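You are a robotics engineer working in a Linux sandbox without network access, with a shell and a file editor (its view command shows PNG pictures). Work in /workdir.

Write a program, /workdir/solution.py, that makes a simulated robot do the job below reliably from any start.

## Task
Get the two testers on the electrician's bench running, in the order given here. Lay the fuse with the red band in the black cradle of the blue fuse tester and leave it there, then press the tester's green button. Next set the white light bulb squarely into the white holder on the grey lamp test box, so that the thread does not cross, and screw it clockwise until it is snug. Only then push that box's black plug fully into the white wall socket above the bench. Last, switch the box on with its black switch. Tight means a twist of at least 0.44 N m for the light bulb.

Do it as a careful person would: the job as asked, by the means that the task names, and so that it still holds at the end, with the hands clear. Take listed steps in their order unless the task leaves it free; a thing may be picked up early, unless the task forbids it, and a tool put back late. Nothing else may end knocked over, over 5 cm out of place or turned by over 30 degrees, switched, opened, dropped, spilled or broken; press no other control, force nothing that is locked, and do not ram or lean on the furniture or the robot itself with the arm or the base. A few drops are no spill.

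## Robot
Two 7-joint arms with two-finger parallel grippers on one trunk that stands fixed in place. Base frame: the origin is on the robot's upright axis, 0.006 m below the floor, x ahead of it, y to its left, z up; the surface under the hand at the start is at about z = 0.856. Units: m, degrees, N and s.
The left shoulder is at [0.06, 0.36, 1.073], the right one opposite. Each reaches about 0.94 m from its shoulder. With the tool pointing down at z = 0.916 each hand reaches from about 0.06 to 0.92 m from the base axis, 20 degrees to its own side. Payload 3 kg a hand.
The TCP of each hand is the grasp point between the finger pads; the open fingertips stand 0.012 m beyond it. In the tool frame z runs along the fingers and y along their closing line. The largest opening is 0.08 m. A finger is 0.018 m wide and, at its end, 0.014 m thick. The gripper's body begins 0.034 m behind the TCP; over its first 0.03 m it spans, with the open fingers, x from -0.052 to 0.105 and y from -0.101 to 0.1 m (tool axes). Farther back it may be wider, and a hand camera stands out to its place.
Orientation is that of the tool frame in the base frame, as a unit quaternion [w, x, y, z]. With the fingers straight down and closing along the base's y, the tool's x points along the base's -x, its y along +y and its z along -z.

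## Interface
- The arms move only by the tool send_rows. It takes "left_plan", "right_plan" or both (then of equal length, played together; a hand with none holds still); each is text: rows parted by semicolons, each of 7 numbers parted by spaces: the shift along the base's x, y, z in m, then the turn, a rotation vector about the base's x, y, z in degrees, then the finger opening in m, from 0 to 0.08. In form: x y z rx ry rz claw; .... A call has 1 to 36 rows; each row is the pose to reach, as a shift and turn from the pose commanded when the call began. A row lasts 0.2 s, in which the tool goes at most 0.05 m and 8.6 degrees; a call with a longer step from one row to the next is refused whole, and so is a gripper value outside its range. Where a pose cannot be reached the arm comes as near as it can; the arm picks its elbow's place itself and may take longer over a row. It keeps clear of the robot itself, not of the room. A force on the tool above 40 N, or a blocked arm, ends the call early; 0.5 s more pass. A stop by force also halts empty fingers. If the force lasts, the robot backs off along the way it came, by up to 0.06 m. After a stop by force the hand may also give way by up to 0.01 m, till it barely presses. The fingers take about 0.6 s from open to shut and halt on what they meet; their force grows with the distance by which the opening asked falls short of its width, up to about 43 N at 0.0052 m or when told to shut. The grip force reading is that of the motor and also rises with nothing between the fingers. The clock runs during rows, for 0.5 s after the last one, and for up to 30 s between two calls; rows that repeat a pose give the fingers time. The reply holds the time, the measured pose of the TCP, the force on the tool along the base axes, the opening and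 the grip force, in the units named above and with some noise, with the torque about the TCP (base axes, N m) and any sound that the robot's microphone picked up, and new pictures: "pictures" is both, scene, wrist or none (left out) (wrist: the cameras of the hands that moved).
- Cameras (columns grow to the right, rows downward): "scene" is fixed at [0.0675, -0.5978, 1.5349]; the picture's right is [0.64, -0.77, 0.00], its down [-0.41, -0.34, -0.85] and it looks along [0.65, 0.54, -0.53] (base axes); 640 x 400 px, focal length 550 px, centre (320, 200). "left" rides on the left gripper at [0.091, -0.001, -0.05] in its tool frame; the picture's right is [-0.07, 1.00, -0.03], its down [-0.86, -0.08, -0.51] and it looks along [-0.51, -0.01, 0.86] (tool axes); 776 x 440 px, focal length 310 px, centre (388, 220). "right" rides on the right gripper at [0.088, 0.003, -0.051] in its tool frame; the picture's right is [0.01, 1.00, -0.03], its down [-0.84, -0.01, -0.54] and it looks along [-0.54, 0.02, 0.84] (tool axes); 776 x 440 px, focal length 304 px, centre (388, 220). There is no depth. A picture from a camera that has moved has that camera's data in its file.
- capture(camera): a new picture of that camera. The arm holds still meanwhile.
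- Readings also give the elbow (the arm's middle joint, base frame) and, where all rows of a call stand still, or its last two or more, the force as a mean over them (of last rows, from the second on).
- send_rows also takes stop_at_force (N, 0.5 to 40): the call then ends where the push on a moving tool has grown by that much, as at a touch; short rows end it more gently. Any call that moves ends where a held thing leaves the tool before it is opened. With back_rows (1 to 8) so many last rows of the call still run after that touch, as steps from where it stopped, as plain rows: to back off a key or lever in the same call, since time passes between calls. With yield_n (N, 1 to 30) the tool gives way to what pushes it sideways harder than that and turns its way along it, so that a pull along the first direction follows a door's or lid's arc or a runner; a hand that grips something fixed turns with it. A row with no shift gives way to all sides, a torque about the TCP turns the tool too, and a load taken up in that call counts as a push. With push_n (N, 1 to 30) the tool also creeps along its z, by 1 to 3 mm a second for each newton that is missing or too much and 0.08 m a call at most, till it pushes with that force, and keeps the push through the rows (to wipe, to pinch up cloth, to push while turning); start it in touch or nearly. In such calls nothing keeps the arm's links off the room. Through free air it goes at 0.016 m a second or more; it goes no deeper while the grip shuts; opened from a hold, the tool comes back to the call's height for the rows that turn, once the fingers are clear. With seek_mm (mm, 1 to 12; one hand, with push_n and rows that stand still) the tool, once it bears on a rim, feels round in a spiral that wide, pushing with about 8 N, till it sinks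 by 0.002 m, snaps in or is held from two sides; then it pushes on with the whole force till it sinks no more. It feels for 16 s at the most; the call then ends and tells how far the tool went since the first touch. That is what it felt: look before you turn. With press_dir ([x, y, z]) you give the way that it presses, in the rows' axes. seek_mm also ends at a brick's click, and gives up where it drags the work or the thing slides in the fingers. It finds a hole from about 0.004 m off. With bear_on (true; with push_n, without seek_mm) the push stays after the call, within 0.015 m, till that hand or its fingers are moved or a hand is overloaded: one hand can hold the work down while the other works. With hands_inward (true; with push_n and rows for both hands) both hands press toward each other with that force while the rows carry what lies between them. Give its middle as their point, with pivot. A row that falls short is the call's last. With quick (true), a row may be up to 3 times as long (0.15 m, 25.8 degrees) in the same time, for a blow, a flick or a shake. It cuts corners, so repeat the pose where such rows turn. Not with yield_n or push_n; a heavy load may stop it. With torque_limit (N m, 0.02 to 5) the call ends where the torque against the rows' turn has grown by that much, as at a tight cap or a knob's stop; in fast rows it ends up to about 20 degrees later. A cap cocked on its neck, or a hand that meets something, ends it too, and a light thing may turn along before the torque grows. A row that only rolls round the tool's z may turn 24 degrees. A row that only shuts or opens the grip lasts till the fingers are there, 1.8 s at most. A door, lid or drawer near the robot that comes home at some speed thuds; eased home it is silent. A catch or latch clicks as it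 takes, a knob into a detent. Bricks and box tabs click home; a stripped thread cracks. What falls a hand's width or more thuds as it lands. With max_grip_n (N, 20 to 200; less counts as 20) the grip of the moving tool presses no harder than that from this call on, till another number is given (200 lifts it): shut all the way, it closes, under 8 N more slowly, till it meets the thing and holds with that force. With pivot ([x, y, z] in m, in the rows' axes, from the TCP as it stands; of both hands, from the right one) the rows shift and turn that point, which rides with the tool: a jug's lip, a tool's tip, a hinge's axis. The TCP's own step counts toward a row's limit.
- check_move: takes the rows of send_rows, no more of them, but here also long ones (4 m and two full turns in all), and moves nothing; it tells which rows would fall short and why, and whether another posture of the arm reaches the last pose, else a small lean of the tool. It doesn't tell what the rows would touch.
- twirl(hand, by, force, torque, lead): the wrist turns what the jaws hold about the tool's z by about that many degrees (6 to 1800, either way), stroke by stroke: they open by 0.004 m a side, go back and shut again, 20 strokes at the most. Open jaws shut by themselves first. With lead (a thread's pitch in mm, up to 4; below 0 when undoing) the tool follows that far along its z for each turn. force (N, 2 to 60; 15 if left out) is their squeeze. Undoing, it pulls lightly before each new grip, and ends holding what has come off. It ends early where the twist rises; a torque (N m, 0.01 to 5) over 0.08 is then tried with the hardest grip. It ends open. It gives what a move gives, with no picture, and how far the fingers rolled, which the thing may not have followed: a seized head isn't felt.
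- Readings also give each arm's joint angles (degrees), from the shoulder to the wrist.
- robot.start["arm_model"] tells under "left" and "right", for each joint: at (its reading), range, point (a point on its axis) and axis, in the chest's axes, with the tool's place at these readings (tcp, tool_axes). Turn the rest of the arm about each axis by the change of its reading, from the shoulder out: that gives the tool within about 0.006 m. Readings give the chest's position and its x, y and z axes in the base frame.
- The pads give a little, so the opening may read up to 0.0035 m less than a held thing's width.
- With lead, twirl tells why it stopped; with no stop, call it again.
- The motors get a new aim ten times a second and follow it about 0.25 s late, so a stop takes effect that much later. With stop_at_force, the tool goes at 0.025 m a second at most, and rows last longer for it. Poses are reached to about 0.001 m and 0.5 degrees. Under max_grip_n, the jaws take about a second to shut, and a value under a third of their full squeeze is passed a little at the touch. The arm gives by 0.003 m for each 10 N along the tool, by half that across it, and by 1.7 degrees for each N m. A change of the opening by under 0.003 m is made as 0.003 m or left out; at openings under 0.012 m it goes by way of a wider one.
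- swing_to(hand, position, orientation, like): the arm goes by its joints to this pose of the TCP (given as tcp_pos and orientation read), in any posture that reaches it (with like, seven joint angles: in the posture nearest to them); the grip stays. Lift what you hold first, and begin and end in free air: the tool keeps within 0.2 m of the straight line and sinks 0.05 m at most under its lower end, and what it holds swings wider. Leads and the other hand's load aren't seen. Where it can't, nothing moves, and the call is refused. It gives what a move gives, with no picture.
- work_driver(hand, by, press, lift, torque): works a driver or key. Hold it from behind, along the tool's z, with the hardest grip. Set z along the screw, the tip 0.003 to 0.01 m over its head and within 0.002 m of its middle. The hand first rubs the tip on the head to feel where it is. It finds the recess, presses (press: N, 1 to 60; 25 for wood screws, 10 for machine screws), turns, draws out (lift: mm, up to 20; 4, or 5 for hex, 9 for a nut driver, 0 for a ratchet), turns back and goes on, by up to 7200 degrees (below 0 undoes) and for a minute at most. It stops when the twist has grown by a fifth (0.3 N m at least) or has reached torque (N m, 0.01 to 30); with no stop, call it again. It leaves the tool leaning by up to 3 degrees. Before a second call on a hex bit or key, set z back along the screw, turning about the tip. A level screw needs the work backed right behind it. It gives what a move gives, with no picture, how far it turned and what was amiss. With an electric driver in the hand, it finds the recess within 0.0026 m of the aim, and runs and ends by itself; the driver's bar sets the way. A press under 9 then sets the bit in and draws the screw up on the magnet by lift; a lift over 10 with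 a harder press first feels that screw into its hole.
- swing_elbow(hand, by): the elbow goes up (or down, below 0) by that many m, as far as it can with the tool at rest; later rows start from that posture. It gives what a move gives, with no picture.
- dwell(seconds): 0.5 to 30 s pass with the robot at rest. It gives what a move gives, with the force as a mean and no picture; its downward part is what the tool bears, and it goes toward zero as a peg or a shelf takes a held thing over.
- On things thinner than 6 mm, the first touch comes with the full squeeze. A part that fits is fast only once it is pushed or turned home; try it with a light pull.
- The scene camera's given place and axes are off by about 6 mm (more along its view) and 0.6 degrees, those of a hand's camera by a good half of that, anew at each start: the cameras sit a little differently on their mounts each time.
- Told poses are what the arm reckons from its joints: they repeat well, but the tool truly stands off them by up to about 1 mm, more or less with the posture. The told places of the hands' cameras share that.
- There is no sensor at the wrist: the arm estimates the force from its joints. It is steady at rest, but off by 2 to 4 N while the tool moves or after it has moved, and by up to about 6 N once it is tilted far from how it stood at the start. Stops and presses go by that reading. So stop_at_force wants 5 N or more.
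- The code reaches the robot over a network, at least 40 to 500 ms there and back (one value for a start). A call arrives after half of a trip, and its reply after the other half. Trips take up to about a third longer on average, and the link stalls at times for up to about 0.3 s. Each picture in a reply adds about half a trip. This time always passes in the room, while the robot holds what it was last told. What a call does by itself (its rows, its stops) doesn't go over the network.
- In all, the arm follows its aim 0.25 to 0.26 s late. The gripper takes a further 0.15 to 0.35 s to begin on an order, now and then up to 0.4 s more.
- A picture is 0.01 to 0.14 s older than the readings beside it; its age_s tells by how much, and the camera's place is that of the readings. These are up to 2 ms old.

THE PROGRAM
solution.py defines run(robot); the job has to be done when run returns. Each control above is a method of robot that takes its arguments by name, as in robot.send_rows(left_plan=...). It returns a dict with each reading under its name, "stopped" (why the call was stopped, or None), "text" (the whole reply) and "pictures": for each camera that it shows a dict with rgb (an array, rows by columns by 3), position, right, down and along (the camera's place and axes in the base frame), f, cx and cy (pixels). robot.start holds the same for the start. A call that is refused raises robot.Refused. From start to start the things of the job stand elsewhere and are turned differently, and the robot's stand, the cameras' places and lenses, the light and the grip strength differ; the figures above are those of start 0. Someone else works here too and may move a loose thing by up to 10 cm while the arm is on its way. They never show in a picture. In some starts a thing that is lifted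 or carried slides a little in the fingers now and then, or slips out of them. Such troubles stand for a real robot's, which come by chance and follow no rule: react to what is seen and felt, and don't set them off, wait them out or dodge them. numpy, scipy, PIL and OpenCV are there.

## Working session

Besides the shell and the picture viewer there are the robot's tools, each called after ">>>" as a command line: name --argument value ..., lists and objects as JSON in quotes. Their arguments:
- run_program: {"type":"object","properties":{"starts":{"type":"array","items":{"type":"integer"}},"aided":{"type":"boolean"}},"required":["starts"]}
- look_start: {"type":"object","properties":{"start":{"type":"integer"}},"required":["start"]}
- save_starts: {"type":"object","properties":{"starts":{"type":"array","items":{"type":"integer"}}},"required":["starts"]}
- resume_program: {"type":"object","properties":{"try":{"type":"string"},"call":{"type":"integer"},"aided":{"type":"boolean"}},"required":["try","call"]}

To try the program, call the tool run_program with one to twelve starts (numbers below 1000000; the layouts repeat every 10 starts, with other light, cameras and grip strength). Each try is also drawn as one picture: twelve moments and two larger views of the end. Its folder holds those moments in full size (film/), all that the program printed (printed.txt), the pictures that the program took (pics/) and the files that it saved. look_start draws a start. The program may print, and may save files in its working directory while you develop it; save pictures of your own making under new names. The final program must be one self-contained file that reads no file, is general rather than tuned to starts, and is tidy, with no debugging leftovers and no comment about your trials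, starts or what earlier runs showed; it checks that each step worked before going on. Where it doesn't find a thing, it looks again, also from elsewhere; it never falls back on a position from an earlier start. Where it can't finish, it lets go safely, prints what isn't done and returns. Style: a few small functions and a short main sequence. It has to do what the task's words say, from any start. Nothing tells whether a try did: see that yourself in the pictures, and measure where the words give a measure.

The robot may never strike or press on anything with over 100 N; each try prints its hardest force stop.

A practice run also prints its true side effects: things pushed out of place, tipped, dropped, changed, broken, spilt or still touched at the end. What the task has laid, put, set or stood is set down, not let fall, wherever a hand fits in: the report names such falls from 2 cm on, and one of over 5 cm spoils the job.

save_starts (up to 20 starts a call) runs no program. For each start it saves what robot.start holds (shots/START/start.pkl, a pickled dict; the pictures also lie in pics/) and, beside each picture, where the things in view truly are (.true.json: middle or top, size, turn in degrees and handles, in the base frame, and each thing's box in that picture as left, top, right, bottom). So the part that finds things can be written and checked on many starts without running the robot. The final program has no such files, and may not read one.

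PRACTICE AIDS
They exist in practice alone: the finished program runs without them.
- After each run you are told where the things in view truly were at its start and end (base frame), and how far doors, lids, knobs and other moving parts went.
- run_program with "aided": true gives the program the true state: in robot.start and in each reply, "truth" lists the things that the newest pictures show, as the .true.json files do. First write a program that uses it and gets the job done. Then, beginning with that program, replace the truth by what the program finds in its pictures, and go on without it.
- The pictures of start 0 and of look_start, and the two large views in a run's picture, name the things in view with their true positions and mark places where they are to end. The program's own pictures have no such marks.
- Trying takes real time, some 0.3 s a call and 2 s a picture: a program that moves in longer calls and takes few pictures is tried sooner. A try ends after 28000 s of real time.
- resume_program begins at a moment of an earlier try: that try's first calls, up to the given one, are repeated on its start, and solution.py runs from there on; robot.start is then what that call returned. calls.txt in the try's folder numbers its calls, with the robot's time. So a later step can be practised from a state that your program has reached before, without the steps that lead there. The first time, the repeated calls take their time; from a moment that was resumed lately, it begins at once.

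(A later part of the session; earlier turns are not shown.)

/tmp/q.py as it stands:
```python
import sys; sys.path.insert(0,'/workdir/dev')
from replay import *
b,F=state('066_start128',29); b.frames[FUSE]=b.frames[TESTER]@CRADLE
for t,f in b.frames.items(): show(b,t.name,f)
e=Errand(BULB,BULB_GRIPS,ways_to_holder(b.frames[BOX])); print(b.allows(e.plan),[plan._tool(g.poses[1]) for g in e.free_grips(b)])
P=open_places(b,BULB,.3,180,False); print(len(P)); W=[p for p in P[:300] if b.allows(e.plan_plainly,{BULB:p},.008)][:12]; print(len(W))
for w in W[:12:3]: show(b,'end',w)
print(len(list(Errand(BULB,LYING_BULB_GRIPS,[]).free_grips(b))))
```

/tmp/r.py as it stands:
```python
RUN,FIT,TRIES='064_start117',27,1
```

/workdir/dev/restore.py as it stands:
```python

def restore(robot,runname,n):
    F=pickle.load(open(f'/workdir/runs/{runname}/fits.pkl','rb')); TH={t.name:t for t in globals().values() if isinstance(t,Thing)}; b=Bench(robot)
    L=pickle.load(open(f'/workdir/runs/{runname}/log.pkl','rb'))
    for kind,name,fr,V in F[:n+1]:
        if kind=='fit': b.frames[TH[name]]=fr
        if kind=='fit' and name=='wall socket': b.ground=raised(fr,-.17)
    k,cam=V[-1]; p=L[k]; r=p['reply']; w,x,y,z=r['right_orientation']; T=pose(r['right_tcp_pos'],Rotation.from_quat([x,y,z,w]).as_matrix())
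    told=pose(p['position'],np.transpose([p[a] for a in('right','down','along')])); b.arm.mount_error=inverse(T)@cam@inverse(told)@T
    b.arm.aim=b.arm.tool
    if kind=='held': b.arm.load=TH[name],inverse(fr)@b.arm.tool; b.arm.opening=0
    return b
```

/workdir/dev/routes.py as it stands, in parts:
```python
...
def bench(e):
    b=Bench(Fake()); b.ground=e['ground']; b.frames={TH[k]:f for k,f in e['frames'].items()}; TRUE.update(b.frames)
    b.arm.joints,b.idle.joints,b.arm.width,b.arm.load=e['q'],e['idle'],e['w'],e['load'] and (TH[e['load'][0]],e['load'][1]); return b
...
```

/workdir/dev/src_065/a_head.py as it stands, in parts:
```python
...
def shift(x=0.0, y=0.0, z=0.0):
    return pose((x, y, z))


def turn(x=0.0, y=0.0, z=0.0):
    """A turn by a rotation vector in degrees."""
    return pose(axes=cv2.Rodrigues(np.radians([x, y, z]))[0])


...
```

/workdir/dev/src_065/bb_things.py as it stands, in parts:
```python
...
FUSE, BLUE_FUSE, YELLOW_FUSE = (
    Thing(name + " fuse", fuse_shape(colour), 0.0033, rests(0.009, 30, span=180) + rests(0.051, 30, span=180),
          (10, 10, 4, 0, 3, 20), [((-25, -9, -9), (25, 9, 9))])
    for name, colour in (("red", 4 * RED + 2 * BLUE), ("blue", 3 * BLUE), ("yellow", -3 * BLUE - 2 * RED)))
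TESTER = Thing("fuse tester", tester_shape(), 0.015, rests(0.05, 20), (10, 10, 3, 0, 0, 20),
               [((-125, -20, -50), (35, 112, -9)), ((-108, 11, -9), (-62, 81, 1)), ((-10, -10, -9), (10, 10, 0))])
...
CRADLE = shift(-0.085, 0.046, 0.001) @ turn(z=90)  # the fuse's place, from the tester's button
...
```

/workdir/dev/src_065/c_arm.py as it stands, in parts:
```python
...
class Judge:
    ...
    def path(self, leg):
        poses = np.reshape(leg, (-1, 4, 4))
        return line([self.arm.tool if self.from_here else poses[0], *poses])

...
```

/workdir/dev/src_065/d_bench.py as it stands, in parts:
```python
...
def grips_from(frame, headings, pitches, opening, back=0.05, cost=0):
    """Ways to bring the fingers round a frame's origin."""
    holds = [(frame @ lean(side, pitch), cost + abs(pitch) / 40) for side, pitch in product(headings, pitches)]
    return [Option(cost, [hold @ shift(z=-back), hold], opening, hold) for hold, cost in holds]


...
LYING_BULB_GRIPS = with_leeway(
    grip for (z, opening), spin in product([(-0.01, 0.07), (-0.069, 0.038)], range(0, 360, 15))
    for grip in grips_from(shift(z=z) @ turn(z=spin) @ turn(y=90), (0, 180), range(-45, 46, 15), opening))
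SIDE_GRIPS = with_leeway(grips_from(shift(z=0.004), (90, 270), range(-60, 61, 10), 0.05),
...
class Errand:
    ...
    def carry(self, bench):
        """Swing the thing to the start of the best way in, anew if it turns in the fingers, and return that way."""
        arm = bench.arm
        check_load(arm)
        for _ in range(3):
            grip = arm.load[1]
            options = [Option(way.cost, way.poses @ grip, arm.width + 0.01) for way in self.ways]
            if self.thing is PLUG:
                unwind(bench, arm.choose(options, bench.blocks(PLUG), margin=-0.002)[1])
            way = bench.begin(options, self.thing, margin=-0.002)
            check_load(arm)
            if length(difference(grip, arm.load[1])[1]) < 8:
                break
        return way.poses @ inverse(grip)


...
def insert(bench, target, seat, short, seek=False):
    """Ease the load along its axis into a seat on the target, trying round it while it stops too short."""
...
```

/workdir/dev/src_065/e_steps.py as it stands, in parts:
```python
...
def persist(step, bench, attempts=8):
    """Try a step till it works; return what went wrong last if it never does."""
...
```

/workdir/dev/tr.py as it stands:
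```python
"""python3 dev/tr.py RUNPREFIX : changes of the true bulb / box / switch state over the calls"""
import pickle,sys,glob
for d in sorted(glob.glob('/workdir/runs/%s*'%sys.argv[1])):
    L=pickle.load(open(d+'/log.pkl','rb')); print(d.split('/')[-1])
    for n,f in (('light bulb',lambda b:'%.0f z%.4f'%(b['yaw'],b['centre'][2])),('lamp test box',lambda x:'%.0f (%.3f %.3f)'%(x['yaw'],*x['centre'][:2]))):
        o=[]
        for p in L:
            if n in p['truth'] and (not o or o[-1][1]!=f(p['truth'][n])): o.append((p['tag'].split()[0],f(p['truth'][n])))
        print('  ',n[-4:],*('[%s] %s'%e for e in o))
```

```bash
cd /workdir; python3 - <<'E'
import sys; sys.path.insert(0,'dev'); from sub import *
sub('d','''    grip for (z, opening), spin in product([(-0.01, 0.07), (-0.069, 0.038)], range(0, 360, 15))
    for grip in grips_from(shift(z=z) @ turn(z=spin) @ turn(y=90), (0, 180), range(-45, 46, 15), opening))''','''    grip for (z, opening), spin in product([(-0.01, 0.068), (-0.069, 0.036)], range(0, 360, 8))
    for grip in grips_from(turn(z=spin) @ shift(0.005, 0, z) @ turn(y=90), (0, 180), range(-45, 46, 15), opening))''')
E
dev/mk; time python3 /tmp/q.py; A='## fit_the_bulb' W=170 dev/lg 066_start128 '.' | head -70
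```

```text
wall socket [0.   0.   0.17] yaw -0 tilt 0 top->0
lamp test box [-0.172  0.039  0.095] yaw 10 tilt 0 top->0
bulb [-0.317  0.224  0.033] yaw 90 tilt 75 top->-93
plug [-0.032  0.181  0.031] yaw 113 tilt 3 top->41
fuse tester [-0.347  0.598  0.05 ] yaw 3 tilt 0 top->0
red fuse [-0.434  0.64   0.051] yaw 93 tilt 0 top->0
False []
1833
12
end [-0.217  0.271  0.033] yaw 90 tilt 75 top->-93
end [-0.217  0.271  0.033] yaw 75 tilt 75 top->-108
end [-0.244  0.271  0.033] yaw 90 tilt 75 top->-93
end [-0.217  0.271  0.033] yaw 60 tilt 75 top->-123
34
=== 066_start128
## fit_the_bulb call 86 cpu 38
.87 swing_to l t 166.2 [0.5161, 0.3211, 1.1552] F [-1.0, 0.6, -1.0] M [-0.07, 0.01, -0.03] w 0.0 dq 0.3 
.88 swing_to l t 168.2 [0.3398, 0.4204, 1.2502] F [0.9, -0.8, 0.7] M [0.05, 0.25, -0.02] w 0.0 dq 0.2 
.89 l t 170.5 [0.3401, 0.4202, 1.25] F [0.7, -0.9, 0.5] M [0.06, 0.25, -0.06] w 0.0799 
.90 swing_to r t 172.6 [0.5336, -0.4284, 1.2203] F [-1.4, 0.5, -0.8] M [0.12, -0.21, 0.05] w 0.0799 dq 0.2 
.91 swing_to r t 174.5 [0.7118, -0.4196, 1.0766] F [0.1, -0.1, -0.2] M [0.1, 0.05, 0.06] w 0.0799 dq 1.6 
.92 picture 28
.93 swing_to r t 177.3 [0.7305, -0.436, 1.0737] F [-0.5, 0.7, -0.8] M [0.05, 0.0, 0.03] w 0.0799 dq 2.3 
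.94 swing_to r t 179.3 [0.7404, -0.4481, 1.0773] F [-0.7, -0.9, 0.6] M [0.13, -0.1, -0.03] w 0.0799 dq 3.4 
.95 picture 29
#21 [95] fit box sup 0.80 ev 251 err [-1.1 0.1 -1.6] yaw 7 tilt 0.0 (true 8 0)
.96 swing_to r t 183.1 [0.6859, -0.3796, 1.0548] F [0.5, -1.7, 0.3] M [0.31, -0.04, 0.02] w 0.0799 dq 1.3 
.97 swing_to r t 184.8 [0.6151, -0.3262, 1.0294] F [-0.8, -0.5, -0.1] M [0.18, -0.04, -0.05] w 0.0799 dq 1.0 
.98 swing_to r t 185.8 [0.6048, -0.2746, 1.0308] F [0.0, 0.0, -0.2] M [0.08, 0.03, 0.07] w 0.0799 dq 1.7 
.99 swing_to r t 187.6 [0.6319, -0.1901, 1.032] F [-0.4, -1.1, 0.3] M [0.19, -0.09, 0.09] w 0.0799 dq 0.3 
.100 swing_to r t 189.3 [0.6429, -0.0901, 1.0361] F [-1.1, -0.5, -1.6] M [0.18, -0.18, -0.04] w 0.0799 dq 0.4 
.101 swing_to r t 190.7 [0.6372, -0.0543, 1.0622] F [0.3, -0.5, 0.1] M [0.16, -0.04, 0.08] w 0.0799 dq 0.4 
.102 picture 30
.103 swing_to r t 193.1 [0.6295, -0.0641, 1.0544] F [0.0, -0.2, 0.7] M [0.08, 0.05, 0.06] w 0.0799 dq 4.7 
.104 swing_to r t 194.9 [0.6299, -0.0826, 1.0518] F [0.4, 0.9, 0.1] M [0.0, 0.07, -0.05] w 0.0799 dq 2.3 
.105 swing_to r t 196.8 [0.6338, -0.1143, 1.0499] F [0.5, -0.3, 0.9] M [0.07, 0.18, -0.03] w 0.0799 dq 4.8 
.106 picture 31
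#22 [106] fit bulb sup 0.68 ev 110 err [-0.1 0.3 -1.8] yaw -2 tilt 0.4 (true -2 0)
. allows True
# chose cost 0.9 30/0/-0.0 -> -63/0/-0.0 gap 34 53 open 0.080
.107 swing_to r t 203.1 [0.645, -0.0673, 1.0274] F [-0.1, 0.2, 0.4] M [0.01, -0.11, -0.04] w 0.0799 dq 0.2 
.108 swing_to r t 204.8 [0.6643, -0.0606, 1.0024] F [-0.8, -1.0, -0.9] M [0.23, -0.06, 0.08] w 0.0799 dq 0.5 
.109 picture 32
#23 [109] confirm bulb sup 0.72 ev 56 err [-0.5 0.2 -1.2] yaw 0 tilt 0.3 (true -2 0)
.110 r t 213.1 [0.6637, -0.0611, 0.9333] F [-0.7, -0.2, 0.8] M [0.13, -0.11, 0.27] w 0.0799 {'force': 9} 
.111 r t 215.2 [0.6637, -0.0611, 0.9334] F [-0.6, -0.3, 0.9] M [0.14, -0.12, 0.27] w 0.057 
.112 r t 216.6 [0.6634, -0.0613, 0.9453] F [0.2, 0.2, -1.0] M [0.06, 0.06, 0.02] w 0.057 
.113 picture 33
#24 [113] held bulb sup 0.61 ev 30 err [-0.8 0.1 -1.1] yaw 0 tilt 0.6 (true -2 0)
# slide [-0.3 0.4 -0.1] [-0. 0.5 0.] w 0.057
# chose cost 0.9 7/1/-0.0 -> -63/1/-0.0 gap 51 open 0.067
!114 swing_to r t 220.5 [0.6414, -0.2214, 1.0216] F [0.4, -1.9, 0.3] M [0.39, 0.02, -0.04] w 0.0305 dq 5.9 stopped (right hand): the held thing left the tool; the command
#! FAILED the right arm was stopped on its way
.115 picture 34
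#25 [115] held bulb sup 0.09 ev -22 err [19.6 -14.5 111.8] yaw -24 tilt 7.4 (true 2 85)
# slide [1.8 0.4 0.7] [-0.4 1.1 0.] w 0.0305
# chose cost 0.0 30/2/-0.0 -> 30/2/-0.0 gap 40 open 0.041
.116 swing_to r t 222.4 [0.6516, -0.1828, 1.0189] F [-0.7, -0.7, -0.5] M [0.17, -0.22, 0.02] w 0.0 dq 1.2 
.117 swing_to r t 223.7 [0.6661, -0.0605, 0.9531] F [-0.8, 0.4, 0.4] M [0.08, -0.23, 0.12] w 0.0 dq 0.2 
.118 picture 35
#! FAILED the bulb is not in the hand
.119 r t 225.9 [0.666, -0.0608, 0.9531] F [-1.1, 0.6, 0.2] M [0.11, -0.11, 0.11] w 0.0159 
.120 r t 227.7 [0.6642, -0.0607, 1.0232] F [-0.8, -0.9, -1.1] M [0.22, -0.13, 0.0] w 0.0159 
## fit_the_bulb call 120 cpu 48
.121 swing_to r t 229.3 [0.668, -0.1863, 1.016] F [0.6, 0.7, 0.9] M [0.02, 0.19, -0.03] w 0.0159 dq 1.1 
.122 swing_to r t 230.4 [0.6689, -0.2949, 1.0138] F [-0.7, 0.3, -0.8] M [0.11, -0.06, 0.0] w 0.0159 dq 1.1 
.123 swing_to r t 231.5 [0.6766, -0.3756, 1.0264] F [0.1, 0.8, 0.0] M [-0.04, 0.0, 0.02] w 0.0159 dq 0.8 
.124 swing_to r t 232.5 [0.7132, -0.4181, 1.077] F [0.3, 0.2, -1.3] M [0.1, -0.02, -0.06] w 0.0159 dq 1.7 
.125 r t 234.9 [0.7132, -0.4186, 1.0772] F [0.0, 0.2, -0.8] M [0.05, -0.09, 0.03] w 0.0797 
.126 picture 36
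.127 swing_to r t 237.6 [0.7315, -0.4347, 1.0753] F [-0.3, 0.1, -0.3] M [0.09, -0.08, -0.06] w 0.0797 dq 1.1 
.128 swing_to r t 239.7 [0.7415, -0.4466, 1.0767] F [-0.4, -0.5, 0.6] M [0.04, 0.06, 0.07] w 0.0797 dq 1.0 
.129 picture 37
#26 [129] fit box sup 0.77 ev 232 err [-0.9 0.4 -2.1] yaw 7 tilt 0.0 (true 8 0)
.130 swing_to r t 243.6 [0.6819, -0.3728, 1.0542] F [0.4, -0.8, 2.0] M [0.1, -0.02, 0.08] w 0.0797 dq 1.8 
.131 swing_to r t 245.4 [0.6061, -0.3128, 1.0286] F [0.7, -0.7, -0.2] M [0.29, -0.04, 0.08] w 0.0797 dq 1.8 
.132 swing_to r t 247.2 [0.5954, -0.2274, 1.0407] F [-0.9, 0.5, 0.1] M [0.04, -0.06, 0.14] w 0.0797 dq 2.8 
.133 swing_to r t 249.9 [0.6256, -0.1504, 1.0466] F [-0.6, -0.4, -1.2] M [0.12, -0.19, 0.09] w 0.0797 dq 0.4 
.134 swing_to r t 251.8 [0.6366, -0.0534, 1.0614] F [-0.1, -2.0, -0.5] M [0.37, -0.13, 0.1] w 0.0797 dq 0.8 
.135 picture 38
.136 swing_to r t 254.2 [0.629, -0.063, 1.0544] F [0.3, 0.2, 0.2] M [0.1, -0.05, -0.06] w 0.0797 dq 4.5 
.137 swing_to r t 256.1 [0.6293, -0.0818, 1.0519] F [-0.4, 0.1, 0.1] M [0.04, -0.05, -0.07] w 0.0797 dq 3.0 
.138 swing_to r t 257.9 [0.6335, -0.1139, 1.05] F [1.1, -1.5, 0.0] M [0.23, 0.09, 0.09] w 0.0797 dq 5.2 
.139 picture 39
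real	0m31.834s
user	0m31.751s
sys	0m0.076s
```

```bash
cd /workdir; python3 - <<'E'
import sys; sys.path.insert(0,'dev'); from sub import *
sub('d','''    arm = bench.arm
    if arm.load and arm.width > 0.012:''','''    arm = bench.arm
    if arm.load:
        arm.grip(0)
    if arm.load and arm.width > 0.012:''')
E
echo "RUN,FIT,TRIES='066_start128',24,4" > /tmp/r.py; cat > /tmp/x.py <<'E'

def run(robot):
    b=restore(robot,RUN,FIT); b.frames[FUSE]=b.frames[TESTER]@CRADLE
    for s in (fit_the_bulb,plug_in,switch_on):
        if persist(s,b,TRIES): break
E
dev/mk dev/restore.py /tmp/r.py /tmp/x.py;  A='## plug_in' W=170 dev/lg 066_start127 '^[!]|FAILED|chose|slide|route|fit plug|held|seek' | head -70
```

```text
=== 066_start127
#28 [159] fit plug sup 0.65 ev 127 err [-0.2 0. 0.6] yaw -18 tilt 15.2 (true -19 15)
# chose cost -7.4 -13/40/-0.6 -> -21/90/-0.0 gap 12 38 open 0.052
#30 [168] held plug sup 0.54 ev 25 err [1.9 -0.2 0.3] yaw -34 tilt 73.9 (true -34 74)
# slide [0.2 1.7 1.4] [-0.3 0.9 0.6] w 0.0402
# chose cost 0.0 -22/90/-0.0 -> -22/90/-0.0 gap 39 open 0.050
# chose cost 0.8 45/30/-0.4 -> 45/30/0.5 gap 54 open 0.040
# chose cost 0.0 -22/90/-0.0 -> -22/90/-0.0 gap 39 open 0.050
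#31 [178] held plug sup 0.51 ev 21 err [1. -1.1 0.8] yaw -86 tilt 90.5 (true -86 90)
# slide [0.1 0.6 -0.1] [-0.5 0.2 0.6] w 0.0402
#32 [179] held plug sup 0.51 ev 21 err [0.1 -0.8 1.4] yaw -86 tilt 90.7 (true -86 90)
# slide [0.3 -0.4 -0.] [-0.1 0.1 0.1] w 0.0402
!181 r t 340.6 [0.9149, -0.3435, 1.0096] F [-0.1, 6.7, -1.1] M [0.01, 0.34, -0.67] w 0.0402 {'force': 6} 
!182 r t 351.5 [0.9209, -0.35, 1.0123] F [0.3, 5.8, -1.3] M [-0.03, 0.54, -0.67] w 0.0402 {'push_n': 12, 'seek_mm': 6} 
#34 [183] held plug sup 0.44 ev 13 err [-0.2 -2.5 0.9] yaw -83 tilt 88.5 (true -76 87)
# slide [-1. -1.3 -3.5] [0.9 0.5 -0.6] w 0.0402
#35 [185] held plug sup 0.53 ev 22 err [-0.1 -2.1 0.4] yaw -83 tilt 87.5 (true -76 87)
# slide [0. -0.6 -0.] [1.1 0.1 -0.] w 0.0402
!187 r t 356.3 [0.9163, -0.3491, 1.0117] F [0.6, 6.6, -1.0] M [0.14, 0.67, -0.62] w 0.0402 {'force': 6} 
!188 r t 363.4 [0.9212, -0.3484, 1.0108] F [-0.2, 5.9, -0.3] M [0.01, 0.44, -0.76] w 0.0402 {'push_n': 12, 'seek_mm': 6} 
#37 [189] held plug sup 0.50 ev 19 err [-0.2 -2.5 0.2] yaw -86 tilt 90.1 (true -78 90)
# slide [-0. 0. -0.2] [0.2 0.1 0.2] w 0.0402
#38 [191] held plug sup 0.50 ev 19 err [-1.3 -2.5 -0.1] yaw -86 tilt 90.0 (true -78 90)
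# slide [0. -0. -0.] [0.3 0. 0.2] w 0.0402
!193 r t 367.9 [0.9149, -0.3449, 1.0158] F [1.9, 7.8, -1.9] M [0.06, 0.38, -0.86] w 0.0402 {'force': 6} 
!194 r t 377.9 [0.9214, -0.348, 1.0106] F [0.4, 5.5, 0.2] M [-0.05, 0.24, -0.91] w 0.0402 {'push_n': 12, 'seek_mm': 6} 
#40 [195] held plug sup 0.53 ev 21 err [-1.1 -2.6 -0.] yaw -87 tilt 90.1 (true -78 90)
# slide [-0.4 -0.3 -0.3] [-0. -0. 0.3] w 0.0402
#41 [197] held plug sup 0.54 ev 22 err [-1.2 -2.3 0.1] yaw -87 tilt 90.3 (true -79 90)
# slide [-0.1 0. -0.3] [0. 0.1 0.4] w 0.0402
!199 r t 382.3 [0.9147, -0.3398, 1.0133] F [0.8, 6.2, 1.7] M [0.07, 0.32, -0.64] w 0.0402 {'force': 6} 
.200 r t 399.4 [0.9201, -0.3336, 1.0111] F [-6.6, 4.4, -0.2] M [-0.09, 0.11, -0.99] w 0.0402 {'push_n': 12, 'seek_mm': 6} 
#43 [201] held plug sup 0.56 ev 24 err [-1.3 -3.2 -0.2] yaw -82 tilt 89.6 (true -71 90)
# slide [-0.4 -0.3 -1.] [0. 0.1 0.] w 0.0402
#44 [203] held plug sup 0.57 ev 24 err [-0.9 -3. -0.2] yaw -82 tilt 89.6 (true -71 90)
# slide [0.1 0.4 0.2] [-0. -0. 0.2] w 0.0402
!205 r t 403.6 [0.9154, -0.339, 1.0092] F [0.6, 6.1, 0.6] M [0.06, 0.24, -0.62] w 0.0402 {'force': 6} 
!206 r t 410.6 [0.9201, -0.3334, 1.0105] F [0.4, 5.4, 1.4] M [0.0, 0.38, -0.72] w 0.0402 {'push_n': 12, 'seek_mm': 6} 
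#46 [207] held plug sup 0.55 ev 23 err [-1.5 -3.6 -0.8] yaw -84 tilt 90.2 (true -72 90)
# slide [-0.6 -0.6 -0.9] [0. 0. -0.] w 0.0402
#47 [209] held plug sup 0.54 ev 22 err [-1.4 -4.3 -0.9] yaw -84 tilt 90.3 (true -71 90)
# slide [-0.1 -0. 0.2] [-0. 0. 0.1] w 0.0402
!211 r t 414.9 [0.9161, -0.3454, 1.0049] F [3.2, 4.6, 1.7] M [0.19, 0.32, -0.66] w 0.0402 {'force': 6} 
.212 r t 431.9 [0.9175, -0.3467, 1.0117] F [-6.0, 8.5, 0.0] M [0.03, 0.44, -0.68] w 0.0399 {'push_n': 12, 'seek_mm': 6} 
#49 [213] held plug sup 0.48 ev 15 err [-1.6 -5.1 -0.8] yaw -85 tilt 89.9 (true -69 89)
# slide [-0.7 -0.1 -1.9] [0. 0.4 0.4] w 0.0399
#50 [215] held plug sup 0.54 ev 19 err [-1.7 -5.1 -0.5] yaw -86 tilt 90.0 (true -70 89)
# slide [-0.4 0.2 -0.] [-0. 0.1 -0.1] w 0.0399
!217 r t 435.4 [0.9182, -0.3521, 1.01] F [0.2, 4.4, 1.2] M [0.06, 0.41, -0.81] w 0.0399 {'force': 6} 
.218 r t 452.4 [0.9217, -0.3498, 1.0102] F [-5.4, 7.6, 0.8] M [0.0, 0.28, -0.84] w 0.0399 {'push_n': 12, 'seek_mm': 6} 
#52 [219] held plug sup 0.48 ev 17 err [-1.6 -3.1 -0.4] yaw -87 tilt 90.6 (true -76 91)
# slide [1.7 -0. 1.9] [-0.3 -0.2 0.4] w 0.0399
#! FAILED the plug does not go into the wall socket
#53 [221] held plug sup 0.49 ev 17 err [-1.5 -3.7 -1.] yaw -87 tilt 90.5 (true -76 91)
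# slide [-0.5 -0.2 -0.] [0. -0.1 -0.] w 0.0399
# chose cost 0.2 -16/27/-0.5 -> -16/27/-0.5 gap 15 open 0.050
# chose cost 0.8 0/30/-0.4 -> 0/30/0.1 gap 48 open 0.040
# chose cost 0.2 -16/27/-0.5 -> -16/27/-0.5 gap 15 open 0.050
#54 [232] held plug sup 0.55 ev 25 err [2.4 -1.2 1.5] yaw -19 tilt 0.3 (true -15 11)
# slide [0.4 -0.8 0.1] [-0.1 0.1 -0.1] w 0.0402
!233 r t 482.8 [0.8559, -0.3291, 0.8786] F [0.8, 2.1, 3.1] M [0.02, 0.29, -0.04] w 0.0399 {'force': 6} 
#55 [245] fit plug sup 0.43 ev 37 err [-9.3 10.7 -4.1] yaw -33 tilt 11.8 (true -39 86)
#56 [252] fit plug sup 0.63 ev 52 err [-3.5 8.8 -2.8] yaw -31 tilt 36.1 (true -39 86)
#57 [264] fit plug sup 0.62 ev 127 err [0.8 0. 0.7] yaw -27 tilt 86.6 (true -39 86)
#! FAILED the right hand finds no clear way
#58 [275] fit plug sup 0.62 ev 132 err [0.6 0.3 0.6] yaw -31 tilt 86.2 (true -39 86)
#! FAILED the right hand finds no clear way
#59 [286] fit plug sup 0.64 ev 141 err [0.6 0.2 0.7] yaw -35 tilt 86.1 (true -39 86)
#! FAILED the right hand finds no clear way
#60 [297] fit plug sup 0.62 ev 128 err [0.7 0.1 0.6] yaw -31 tilt 86.5 (true -39 86)
```

>>> resume_program --try "066_start128" --call 114 --aided true

```text
start 128: the program ran to its end; ended at 827 s after 318 calls; force stops 0; side effects: none; picture: runs/067_start128/film.png
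truly, at the start (base frame, m): red fuse middle [0.394, 0.106, 0.863], turned -7.0 degrees; fuse cradle top [0.51, 0.194, 0.896], turned -90.0 degrees; fuse test button middle [0.595, 0.148, 0.9], slid to -0.0 (shut 0.0, open 0.004); lamp test box middle [0.782, -0.413, 0.902], turned 8.0 degrees; lamp test box plug middle [0.891, -0.282, 0.876], turned 113.0 degrees; lamp test box socket middle [0.922, -0.467, 1.024], turned -92.0 degrees; lamp test switch middle [0.842, -0.488, 0.884], turned to -0.0 degrees (shut 0.0, open 50.0); saddles drawer middle [0.864, -0.265, 1.311], slid to -0.0 (shut 0.0, open 0.128); markers drawer middle [0.864, -0.265, 1.246], slid to -0.0 (shut 0.0, open 0.128); earths drawer middle [0.864, -0.265, 1.376], slid to 0.0 (shut 0.0, open 0.128); couplers drawer middle [0.849, 0.036, 1.246], slid to 0.0252 (shut 0.0, open 0.128); chocs drawer middle [0.853, 0.136, 1.376], slid to 0.0255 (shut 0.0, open 0.128); clips drawer middle [0.864, -0.265, 1.441], slid to 0.0 (shut 0.0, open 0.128); buttons drawer middle [0.853, 0.136, 1.246], slid to 0.0252 (shut 0.0, open 0.128); buttons packet middle [0.856, 0.135, 1.244], turned -92.0 degrees; pins packet middle [0.854, -0.065, 1.374], turned -96.0 degrees
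truly, at the end (base frame, m): red fuse middle [0.511, 0.195, 0.905], turned 90.0 degrees; fuse cradle top [0.511, 0.193, 0.896], turned -90.0 degrees; fuse test button middle [0.595, 0.148, 0.9], slid to -0.0 (shut 0.0, open 0.004); lamp test box middle [0.76, -0.427, 0.902], turned 10.0 degrees; lamp test box plug middle [0.827, -0.196, 0.878], turned 132.0 degrees; lamp test box socket middle [0.922, -0.467, 1.024], turned -92.0 degrees; lamp test box cord middle [0.88, -0.277, 0.872]; blue fuse middle [0.628, 0.015, 0.863], turned -122.0 degrees; light bulb middle [0.721, -0.434, 0.98], turned -91.0 degrees; single back box middle [0.514, -0.189, 0.872], turned -87.0 degrees; junction box middle [0.813, 0.044, 0.868], turned -96.0 degrees; single back box middle [0.518, -0.091, 0.872], turned -91.0 degrees; junction box middle [0.91, 0.04, 0.868], turned -85.0 degrees; lock rings drawer middle [0.868, -0.165, 1.246], slid to 0.0 (shut 0.0, open 0.128); double socket plate middle [0.531, -0.353, 0.868], turned -90.0 degrees; double socket plate middle [0.529, -0.351, 0.859], turned -94.0 degrees
truly, parts that move: fuse test button slides from 0 (shut) to 4 (open) mm: -0 at the start, -0 to 3.6 on the way, -0 at the end; lamp test switch turns from 0 (shut) to 50 (open) degrees: -0 at the start, -0 to -0 on the way, -0 at the end; saddles drawer slides from 0 (shut) to 128 (open) mm: -0 at the start, -0 to -0 on the way, -0 at the end; markers drawer slides from 0 (shut) to 128 (open) mm: -0 at the start, -0 to -0 on the way, -0 at the end; earths drawer slides from 0 (shut) to 128 (open) mm: 0 at the start, 0 to 0 on the way, 0 at the end; couplers drawer slides from 0 (shut) to 128 (open) mm: 25.2 at the start, 25.2 to 25.2 on the way, 25.2 at the end; chocs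 drawer slides from 0 (shut) to 128 (open) mm: 25.5 at the start, 25.5 to 25.5 on the way, 25.5 at the end; clips drawer slides from 0 (shut) to 128 (open) mm: 0 at the start, 0 to 0 on the way, 0 at the end
```

```bash
cd /workdir; cat dev/t_push.py; cat dev/heldset.py; cat dev/th
```

```text
"""in-hand fits right after a seek, for several slacks: errors of yaw/tilt and depth"""
import sys; sys.path.insert(0,'/workdir/dev')
from cases import *
import re
SL=[(1.2,.7,1.2,.7,.9,.7),(.5,.5,.5,.7,3,.7),(.3,.3,.3,.5,6,.5),(.2,.3,.2,.5,6,.5)]; R=[]
for d in sorted(glob.glob('/workdir/runs/0[56][0-9]*')):
    if not os.path.exists(d+'/fits.pkl') or d.split('/')[-1]<'059': continue
    ks=re.findall(r'seek_mm.*\n.*picture.*\n#(\d+) .* held plug',open(d+'/log.txt').read())
    if not ks: continue
    F=pickle.load(open(d+'/fits.pkl','rb')); L=pickle.load(open(d+'/log.pkl','rb')); k=int(ks[0]); j=max(i for i in range(k) if F[i][0]=='held')
    (n,cam),=F[k][3]; p=L[n]; grip=inverse(F[j][2])@toolof(L[F[j][3][0][0]]); T=toolof(p); v=View(p,cam); w=p['reply']['right_gripper_width']; t=p['truth']['lamp test box plug']
    for f in fingers(w-.001,1.1*np.vstack([FINGER_TIP,FINGER_ROOT])): v.hide(apply(T,f))
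    row=[]
    for sl in SL:
        m=best_of(PLUG.shape.fit(T@inverse(grip),[v],sl,n,grip[:3,:3]) for n in(8,20)); f=m.frame
        row.append((m.support,heading(f[:,0])-t['yaw'],angle(f[:3,2],(0,0,1))-t['tilt'],1000*length(apply(f,(0,0,-.0095))-t['centre'])))
    R.append(row); a=np.array(row)
    if np.abs(a[:,1:3]).max()>2.5: print(d.split('/')[-1],w,*['| %.2f %4.1f %4.1f %.1f'%r for r in row])
print(len(R),np.sqrt((np.array(R)**2).mean(0)).round(2).tolist())
"""collect the in-hand pictures of all runs as sequences -> /tmp/held_*.pkl"""
import sys,re; sys.path.insert(0,'/workdir/dev')
from cases import *
out={}
for th in (PLUG,BULB,FUSE):
    seqs=[]; last=None
    for c in cases(th.name,['held'],['02','03','04','05','06','07']):
        v=c.views[0]; r,i=c.id.split('#'); txt=open('/workdir/runs/%s/log.txt'%r.replace('_','_start')).read()
        s=re.search(r'^#%s \[.*\n#    slide \[(.*)\] \[(.*)\]'%i,txt,re.M)
        if not s: continue
        mv,sp=(np.array(g.split(),float) for g in s.groups()); H=inverse(v.tool)@c.frame; prior=pose(place(H)-mv/1000,(turn(*-sp)@H)[:3,:3])
        if last is None or last[0]!=r or length(place(prior-last[1]))>.0003 or length(difference(prior,last[1])[1])>.3: seqs.append(dict(grip=inverse(prior),pics=[]))
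        last=r,H
        if len(seqs[-1]['pics'])<4: seqs[-1]['pics'].append(dict(id=c.id,rgb=v.rgb,f=v.focal,cx=v.centre[0]+.5,cy=v.centre[1]+.5,camera=v.camera,tool=v.tool,width=v.width,t=c.t,old=c.frame))
    pickle.dump(seqs,open('/tmp/held_%s.pkl'%th.name[-4:],'wb')); print(th.name,len(seqs),sum(len(s['pics']) for s in seqs))
#!/bin/bash
cd /workdir; (python3 dev/t_held.py plug "$@" > /tmp/o1 & (python3 dev/t_held.py fuse "$@"; python3 dev/t_held.py bulb "$@") > /tmp/o2; wait); cat /tmp/o1 /tmp/o2 | grep -E "${G:-.}"
```

```bash
cd /workdir; dev/mk; A='## fit_the_bulb' W=150 dev/lg 067_start128 '^[!]|FAILED|chose|route|fit plug|fit box|held|^##|allows' | head -90; python3 dev/tr.py 067_start128
```

```text
=== 067_start128
## fit_the_bulb call 1 cpu 1
. allows False
. allows True
. allows True
. allows True
. allows True
. allows True
. allows True
. allows True
. allows True
. allows True
. allows True
. allows True
. allows True
. allows True
. allows True
. allows True
. allows True
. allows True
. allows True
. allows True
. allows True
. allows True
. allows True
. allows True
. allows True
. allows True
. allows True
. allows True
. allows True
. allows True
. allows True
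. allows True
. allows True
. allows True
. allows True
. allows True
. allows True
. allows True
. allows True
. allows True
. allows True
. allows True
. allows True
. allows True
. allows True
. allows True
. allows True
. allows True
. allows True
. allows True
. allows True
. allows True
. allows True
. allows True
. allows True
. allows True
. allows True
. allows True
. allows True
. allows True
. allows True
# chose cost 0.5 -128/18/0.3 -> -113/18/0.3 gap 9 12 open 0.036
#5 [42] held bulb sup 0.54 ev 25 err [-1.4 -1.2 -1.7] yaw -5 tilt 75.0 (true 11 75)
# chose cost 0.0 -128/18/0.3 -> -128/18/0.3 gap 10 open 0.035
#6 [46] held bulb sup 0.51 ev 22 err [-1. -1.1 -1.8] yaw -5 tilt 74.9 (true 11 75)
## set_down call 46 cpu 21
!47 r t 314.0 [0.7159, -0.1175, 0.8726] F [-0.4, 0.4, -0.3] M [0.0, -0.13, 0.17] w 0.0246 {'force': 6} 
. allows True
# chose cost 1.6 85/45/0.7 -> -33/30/-0.5 gap 21 44 open 0.080
#9 [69] held bulb sup 0.78 ev 52 err [0. 0.7 -1.6] yaw -4 tilt 74.4 (true 10 75)
# chose cost 0.9 37/30/-0.5 -> -33/30/-0.5 gap 44 open 0.069
#10 [76] held bulb sup 0.53 ev 24 err [-0.1 0.1 -1.8] yaw 127 tilt 0.1 (true 170 1)
#11 [77] held bulb sup 0.52 ev 23 err [-0. 0.3 -1.8] yaw 127 tilt 0.1 (true 170 1)
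!79 r t 369.6 [0.7416, -0.4181, 1.008] F [-0.1, 0.2, 0.9] M [0.08, 0.13, -0.03] w 0.0586 {'force': 6} 
!98 r t 429.1 [0.7416, -0.4193, 1.0074] F [-1.2, 0.9, -0.7] M [0.05, -0.46, -0.15] w 0.0583 {'torque_limit': 0.68} 
!103 r t 437.3 [0.7423, -0.4186, 1.0076] F [0.3, -0.1, -1.3] M [0.02, 0.05, -0.3] w 0.0581 {'torque_limit': 0.68} 
## plug_in call 106 cpu 26
# route 3613 rigour 0.33 5
#13 [116] fit plug sup 0.75 ev 191 err [-0.5 -0.4 -1.6] yaw 112 tilt 0.8 (true 113 1)
. allows True
. allows True
. allows True
. allows True
# chose cost 5.5 12/42/0.6 -> 6/50/-0.8 gap 7 14 open 0.050
#15 [126] held plug sup 0.54 ev 20 err [0.7 -0.2 -0.9] yaw 112 tilt 1.1 (true 113 0)
# chose cost 0.0 6/50/-0.8 -> 6/50/-0.8 gap 16 open 0.048
# chose cost 0.0 6/50/-0.8 -> 6/50/-0.8 gap 16 open 0.048
# route 3674 rigour 0.38 9
067_start128
   bulb [6] 11 z0.8810 [42] 11 z0.8930 [46] 11 z0.9010 [54] 10 z0.8810 [69] 10 z0.8930 [76] 170 z1.0130 [111] -93 z0.9800 [141] -91 z0.9800
    box [6] 8 (0.782 -0.413) [111] 8 (0.781 -0.414) [141] 10 (0.760 -0.427)
```

View /workdir/runs/067_start128/film.png

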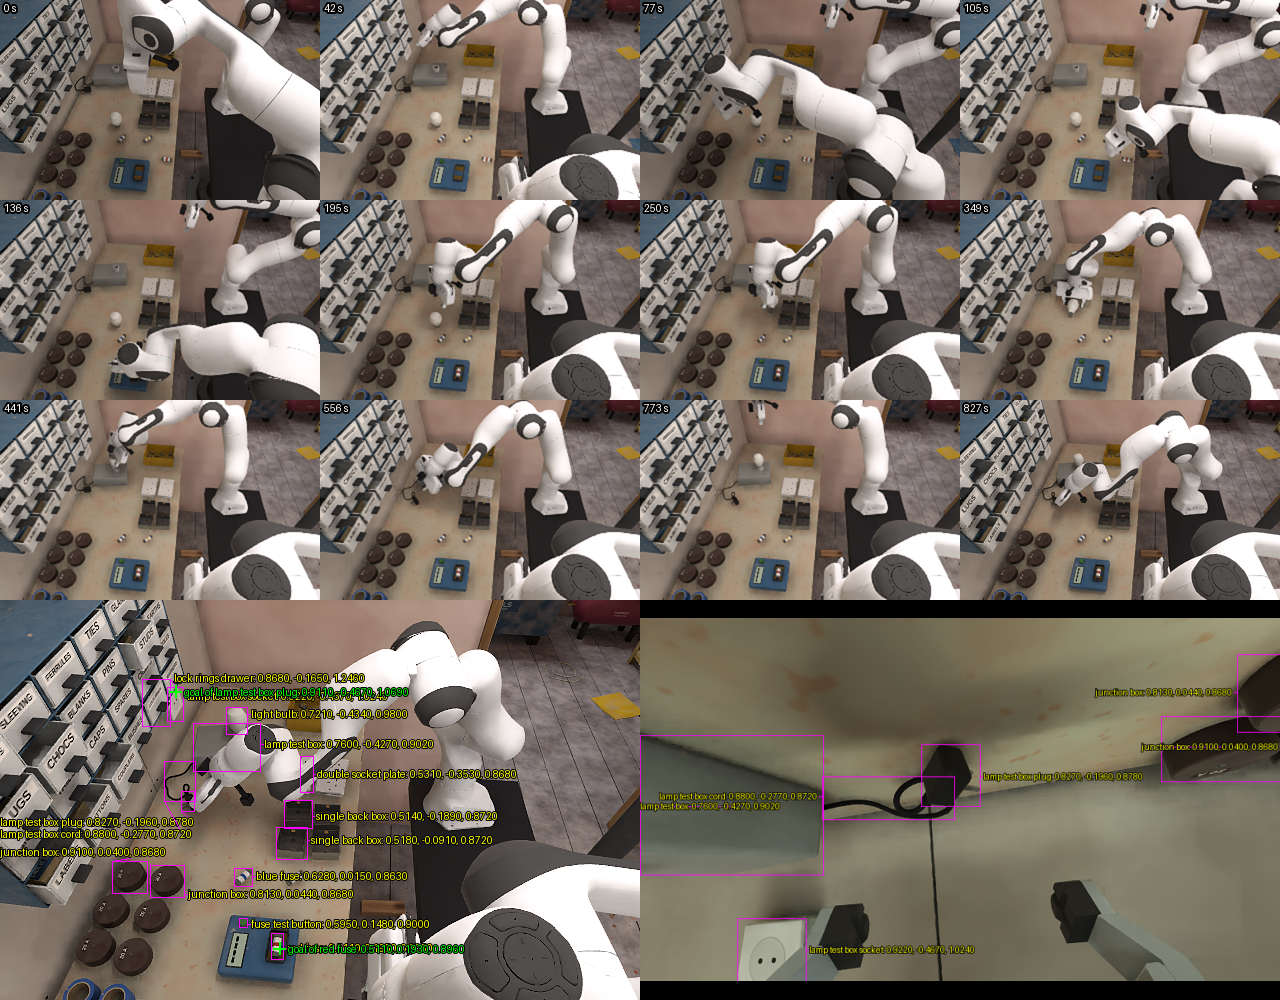

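```bash
cd /workdir; A='## plug_in' W=150 dev/lg 067_start128 '^[!]|FAILED|chose|route|fit plug|fit box|held|^##' | head -70
```

```text
=== 067_start128
## plug_in call 106 cpu 26
# route 3613 rigour 0.33 5
#13 [116] fit plug sup 0.75 ev 191 err [-0.5 -0.4 -1.6] yaw 112 tilt 0.8 (true 113 1)
# chose cost 5.5 12/42/0.6 -> 6/50/-0.8 gap 7 14 open 0.050
#15 [126] held plug sup 0.54 ev 20 err [0.7 -0.2 -0.9] yaw 112 tilt 1.1 (true 113 0)
# chose cost 0.0 6/50/-0.8 -> 6/50/-0.8 gap 16 open 0.048
# chose cost 0.0 6/50/-0.8 -> 6/50/-0.8 gap 16 open 0.048
# route 3674 rigour 0.38 9
#16 [141] held plug sup 0.55 ev 20 err [2. 1.5 -2.6] yaw -81 tilt 89.7 (true -83 98)
#! FAILED the right hand finds no clear way
#17 [143] held plug sup 0.56 ev 21 err [2. 1.5 -2.6] yaw -81 tilt 89.8 (true -83 98)
# chose cost 0.5 7/40/0.6 -> 7/40/0.6 gap 14 open 0.046
# chose cost 0.5 7/40/0.6 -> 7/40/0.6 gap 14 open 0.046
#18 [156] held plug sup 0.52 ev 18 err [1.6 -1.3 -2.8] yaw 97 tilt 0.2 (true 95 8)
## set_down call 156 cpu 54
!157 r t 544.2 [0.8487, -0.2194, 0.8929] F [-0.7, 0.1, -0.2] M [0.07, -0.26, -0.1] w 0.0362 {'force': 6} 
## plug_in call 159 cpu 54
#19 [172] fit plug sup 0.46 ev 49 err [0.5 -3.3 -8.8] yaw 56 tilt 48.5 (true 132 90)
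#20 [181] fit plug sup 0.68 ev 94 err [-0.2 -2.8 -9.5] yaw 57 tilt 49.6 (true 132 90)
# route 1197 rigour 0.69 4
#21 [193] fit plug sup 0.45 ev 49 err [1. -1.5 -2.9] yaw 134 tilt 93.2 (true 132 90)
#22 [201] fit plug sup 0.57 ev 66 err [-0.5 -6.6 -14.7] yaw 42 tilt 26.7 (true 132 90)
#23 [211] fit plug sup 0.44 ev 46 err [0.9 -1.7 -3.] yaw 133 tilt 92.4 (true 132 90)
#! FAILED the plug is nowhere to be seen
## plug_in call 211 cpu 74
#24 [217] fit plug sup 0.61 ev 75 err [-6.3 -8. -9.9] yaw 50 tilt 26.0 (true 132 90)
#25 [227] fit plug sup 0.45 ev 45 err [-2.5 -4. -8.3] yaw 56 tilt 43.4 (true 132 90)
#26 [235] fit plug sup 0.68 ev 92 err [0.2 -2.4 -9.8] yaw 58 tilt 50.8 (true 132 90)
# route 2322 rigour 0.48 5
#27 [247] fit plug sup 0.43 ev 36 err [2. -3. -9.2] yaw 57 tilt 51.3 (true 132 90)
#28 [254] fit plug sup 0.56 ev 63 err [-1.1 -6.7 -14.3] yaw 42 tilt 24.2 (true 132 90)
#29 [263] fit plug sup 0.43 ev 36 err [1.2 -3. -8.9] yaw 57 tilt 51.4 (true 132 90)
#! FAILED the plug is nowhere to be seen
## plug_in call 263 cpu 99
#30 [269] fit plug sup 0.62 ev 81 err [-6. -7.4 -9.7] yaw 52 tilt 29.5 (true 132 90)
#31 [279] fit plug sup 0.45 ev 49 err [1. -1.5 -2.8] yaw 132 tilt 93.2 (true 132 90)
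# route 1368 rigour 0.69 7
#32 [290] fit plug sup 0.68 ev 93 err [0.3 -1.9 -10.2] yaw 58 tilt 50.1 (true 132 90)
# route 1566 rigour 0.61 4
#33 [301] fit plug sup 0.43 ev 37 err [1.8 -3. -9.] yaw 56 tilt 50.7 (true 132 90)
#34 [308] fit plug sup 0.57 ev 66 err [-0.7 -6.5 -15.1] yaw 42 tilt 24.0 (true 132 90)
#35 [318] fit plug sup 0.44 ev 42 err [1.6 -3.1 -8.8] yaw 57 tilt 51.8 (true 132 90)
#! FAILED the plug is nowhere to be seen
```

```bash
cd /workdir; A='## plug_in' W=170 dev/lg 067_start128 '.' | sed -n 14,75p; cat dev/at.py; ls runs/067_start128 runs/067_start128/film
```

```text
#13 [116] fit plug sup 0.75 ev 191 err [-0.5 -0.4 -1.6] yaw 112 tilt 0.8 (true 113 1)
. allows True
. allows True
. allows True
. allows True
# chose cost 5.5 12/42/0.6 -> 6/50/-0.8 gap 7 14 open 0.050
.117 swing_to r t 467.4 [0.8297, -0.2689, 0.9711] F [0.0, 1.4, -1.6] M [0.1, -0.25, -0.15] w 0.0799 dq 0.4 
.118 swing_to r t 469.1 [0.8504, -0.2917, 0.9562] F [-1.0, 1.3, -1.1] M [0.04, -0.15, 0.01] w 0.0799 dq 1.6 
.119 swing_to r t 470.9 [0.8722, -0.2909, 0.9424] F [0.4, -0.4, -0.8] M [0.12, -0.14, -0.06] w 0.0799 dq 0.5 
.120 swing_to r t 471.8 [0.8718, -0.2908, 0.9329] F [0.6, 1.4, -2.2] M [0.0, -0.12, -0.12] w 0.0799 dq 1.3 
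.121 r t 473.8 [0.8718, -0.2909, 0.933] F [0.5, 1.3, -2.4] M [0.06, -0.11, -0.18] w 0.05 
.122 picture 21
#14 [122] confirm plug sup 0.65 ev 49 err [0.7 -0.5 -2.5] yaw 113 tilt 0.8 (true 113 1)
.123 r t 480.3 [0.9022, -0.2779, 0.8939] F [1.0, 0.4, -0.9] M [0.05, -0.05, -0.08] w 0.05 {'force': 9} 
.124 r t 482.2 [0.9023, -0.2783, 0.8943] F [0.9, 0.3, -1.9] M [0.15, -0.05, -0.11] w 0.0381 
.125 r t 483.5 [0.9028, -0.2786, 0.9061] F [-0.2, 1.0, -2.8] M [0.11, -0.14, -0.27] w 0.0381 
.126 picture 22
#15 [126] held plug sup 0.54 ev 20 err [0.7 -0.2 -0.9] yaw 112 tilt 1.1 (true 113 0)
# slide [0.3 1.7 -0.1] [-0.2 0.1 0.3] w 0.0381
# chose cost 0.0 6/50/-0.8 -> 6/50/-0.8 gap 16 open 0.048
# chose cost 0.0 6/50/-0.8 -> 6/50/-0.8 gap 16 open 0.048
# route 3674 rigour 0.38 9
.127 swing_to r t 499.6 [0.8782, -0.2816, 0.9293] F [0.2, 0.0, -2.8] M [0.17, -0.06, -0.11] w 0.0381 dq 2.3 
.128 swing_to r t 500.9 [0.854, -0.2792, 0.9512] F [-0.2, 0.3, -3.4] M [0.23, -0.2, -0.15] w 0.0381 dq 1.6 
.129 swing_to r t 502.4 [0.8473, -0.3063, 0.9698] F [-0.2, 1.0, -2.5] M [-0.02, -0.03, -0.08] w 0.0381 dq 0.8 
.130 swing_to r t 503.8 [0.8388, -0.3123, 0.9854] F [0.5, 0.2, -3.9] M [0.09, -0.32, -0.13] w 0.0381 dq 0.7 
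.131 swing_to r t 505.2 [0.8234, -0.3012, 0.9965] F [1.3, 0.1, -2.9] M [0.15, -0.08, -0.09] w 0.0381 dq 1.4 
.132 swing_to r t 506.7 [0.7961, -0.2773, 1.0016] F [3.1, -0.4, -3.1] M [0.17, -0.07, -0.22] w 0.0381 dq 4.1 
.133 swing_to r t 507.8 [0.8043, -0.3105, 1.0392] F [2.3, 1.8, -4.2] M [-0.04, -0.17, -0.22] w 0.037 dq 3.5 
.134 swing_to r t 509.3 [0.7773, -0.3818, 1.0469] F [1.4, 2.7, -3.0] M [-0.05, -0.18, -0.3] w 0.037 dq 1.4 
.135 swing_to r t 510.7 [0.7429, -0.4357, 1.0699] F [2.8, 3.7, -2.8] M [0.19, -0.18, -0.22] w 0.0367 dq 5.9 
.136 swing_to r t 512.8 [0.7202, -0.3939, 1.0569] F [2.4, 1.8, -3.6] M [0.05, -0.14, -0.11] w 0.0367 dq 2.0 
.137 swing_to r t 514.4 [0.7644, -0.4337, 1.086] F [1.6, 2.4, -4.2] M [0.07, -0.17, -0.26] w 0.0367 dq 1.1 
.138 swing_to r t 515.7 [0.8164, -0.4418, 1.0511] F [1.2, 2.0, -2.1] M [0.06, -0.03, -0.09] w 0.0367 dq 1.9 
.139 swing_to r t 517.5 [0.8578, -0.4651, 1.0151] F [-0.2, 1.3, -1.5] M [0.19, -0.12, -0.18] w 0.0359 dq 4.7 
.140 swing_to r t 518.5 [0.8605, -0.465, 1.0108] F [1.0, 0.4, -1.2] M [0.16, 0.1, -0.08] w 0.0359 dq 2.0 
.141 picture 23
#16 [141] held plug sup 0.55 ev 20 err [2. 1.5 -2.6] yaw -81 tilt 89.7 (true -83 98)
# slide [0. 1.8 -0.] [-6.7 -0.1 -10.4] w 0.0359
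#! FAILED the right hand finds no clear way
.142 r t 520.7 [0.8606, -0.4649, 1.0106] F [0.9, 0.6, -1.6] M [0.13, 0.06, -0.11] w 0.0359 
.143 picture 24
#17 [143] held plug sup 0.56 ev 21 err [2. 1.5 -2.6] yaw -81 tilt 89.8 (true -83 98)
# slide [-0.1 -0.1 -0.2] [-0.2 -0.1 0.2] w 0.0359
# chose cost 0.5 7/40/0.6 -> 7/40/0.6 gap 14 open 0.046
# chose cost 0.5 7/40/0.6 -> 7/40/0.6 gap 14 open 0.046
.144 swing_to r t 525.2 [0.8611, -0.4464, 1.0116] F [-0.1, 1.7, -2.2] M [0.14, -0.2, -0.15] w 0.0359 dq 1.0 
.145 swing_to r t 526.5 [0.8621, -0.4289, 1.0201] F [-0.5, 0.9, -2.8] M [0.14, -0.21, -0.18] w 0.0359 dq 0.5 
.146 swing_to r t 527.9 [0.8641, -0.3989, 1.016] F [0.3, 1.0, -2.1] M [0.11, -0.08, -0.09] w 0.0359 dq 1.2 
.147 swing_to r t 529.3 [0.8641, -0.3703, 1.0184] F [-0.6, 0.4, -1.6] M [0.14, -0.23, -0.13] w 0.0362 dq 0.6 
.148 swing_to r t 530.6 [0.8591, -0.356, 1.0056] F [0.9, 0.7, -0.5] M [0.13, 0.13, -0.04] w 0.0362 dq 0.7 
.149 swing_to r t 532.0 [0.8527, -0.3485, 1.0004] F [0.3, 0.6, -0.6] M [0.13, 0.01, -0.17] w 0.0362 dq 0.9 
.150 swing_to r t 533.1 [0.8485, -0.3257, 0.9912] F [1.0, 1.6, -2.2] M [0.03, -0.06, -0.12] w 0.0362 dq 2.8 
.151 swing_to r t 534.3 [0.8385, -0.2696, 0.9712] F [-0.5, 0.3, -2.6] M [0.12, -0.27, -0.08] w 0.0362 dq 2.1 
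.152 swing_to r t 535.7 [0.8446, -0.252, 0.9592] F [0.7, 1.0, -1.4] M [0.07, -0.14, -0.03] w 0.0362 dq 5.0 
.153 swing_to r t 537.2 [0.85, -0.2313, 0.948] F [0.4, 1.0, -1.1] M [0.12, -0.11, -0.05] w 0.0362 dq 3.9 
.154 swing_to r t 538.5 [0.8491, -0.2256, 0.9294] F [-0.3, 1.2, -1.0] M [-0.06, -0.12, -0.08] w 0.0362 dq 4.5 
.155 swing_to r t 539.8 [0.8486, -0.2194, 0.9138] F [0.0, 0.9, -0.8] M [0.02, -0.16, -0.1] w 0.0362 dq 5.1 
.156 picture 25
#18 [156] held plug sup 0.52 ev 18 err [1.6 -1.3 -2.8] yaw 97 tilt 0.2 (true 95 8)
# slide [-0.1 -0.1 -0.2] [-0. -0. 0.] w 0.0362
## set_down call 156 cpu 54
"""python3 dev/at.py RUN call.. [RUN call..] -> /tmp/m.png: the pictures taken at these calls"""
import sys,pickle,cv2,numpy as np
out=[]
for a in sys.argv[1:]:
    if '_' in a: L=pickle.load(open(f'/workdir/runs/{a}/log.pkl','rb')); continue
    p=min(L,key=lambda p:abs(int(p['tag'].split()[0])-int(a))); im=cv2.resize(p['rgb'][...,::-1],(388,220),interpolation=cv2.INTER_AREA)
    out.append(cv2.putText(im,p['tag'].split()[0],(4,16),0,.5,(0,255,255)))
out+=[out[0]*0]*(-len(out)%3); cv2.imwrite('/tmp/m.png',np.vstack([np.hstack(out[i:i+3]) for i in range(0,len(out),3)]))
runs/067_start128:
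calls.txt
film
film.png
fits.pkl
log.pkl
log.txt
pics
printed.txt
solution.py

runs/067_start128/film:
00_0s.png
01_42s.png
02_77s.png
03_105s.png
04_136s.png
05_195s.png
06_250s.png
07_349s.png
08_441s.png
09_556s.png
10_773s.png
11_827s.png
```

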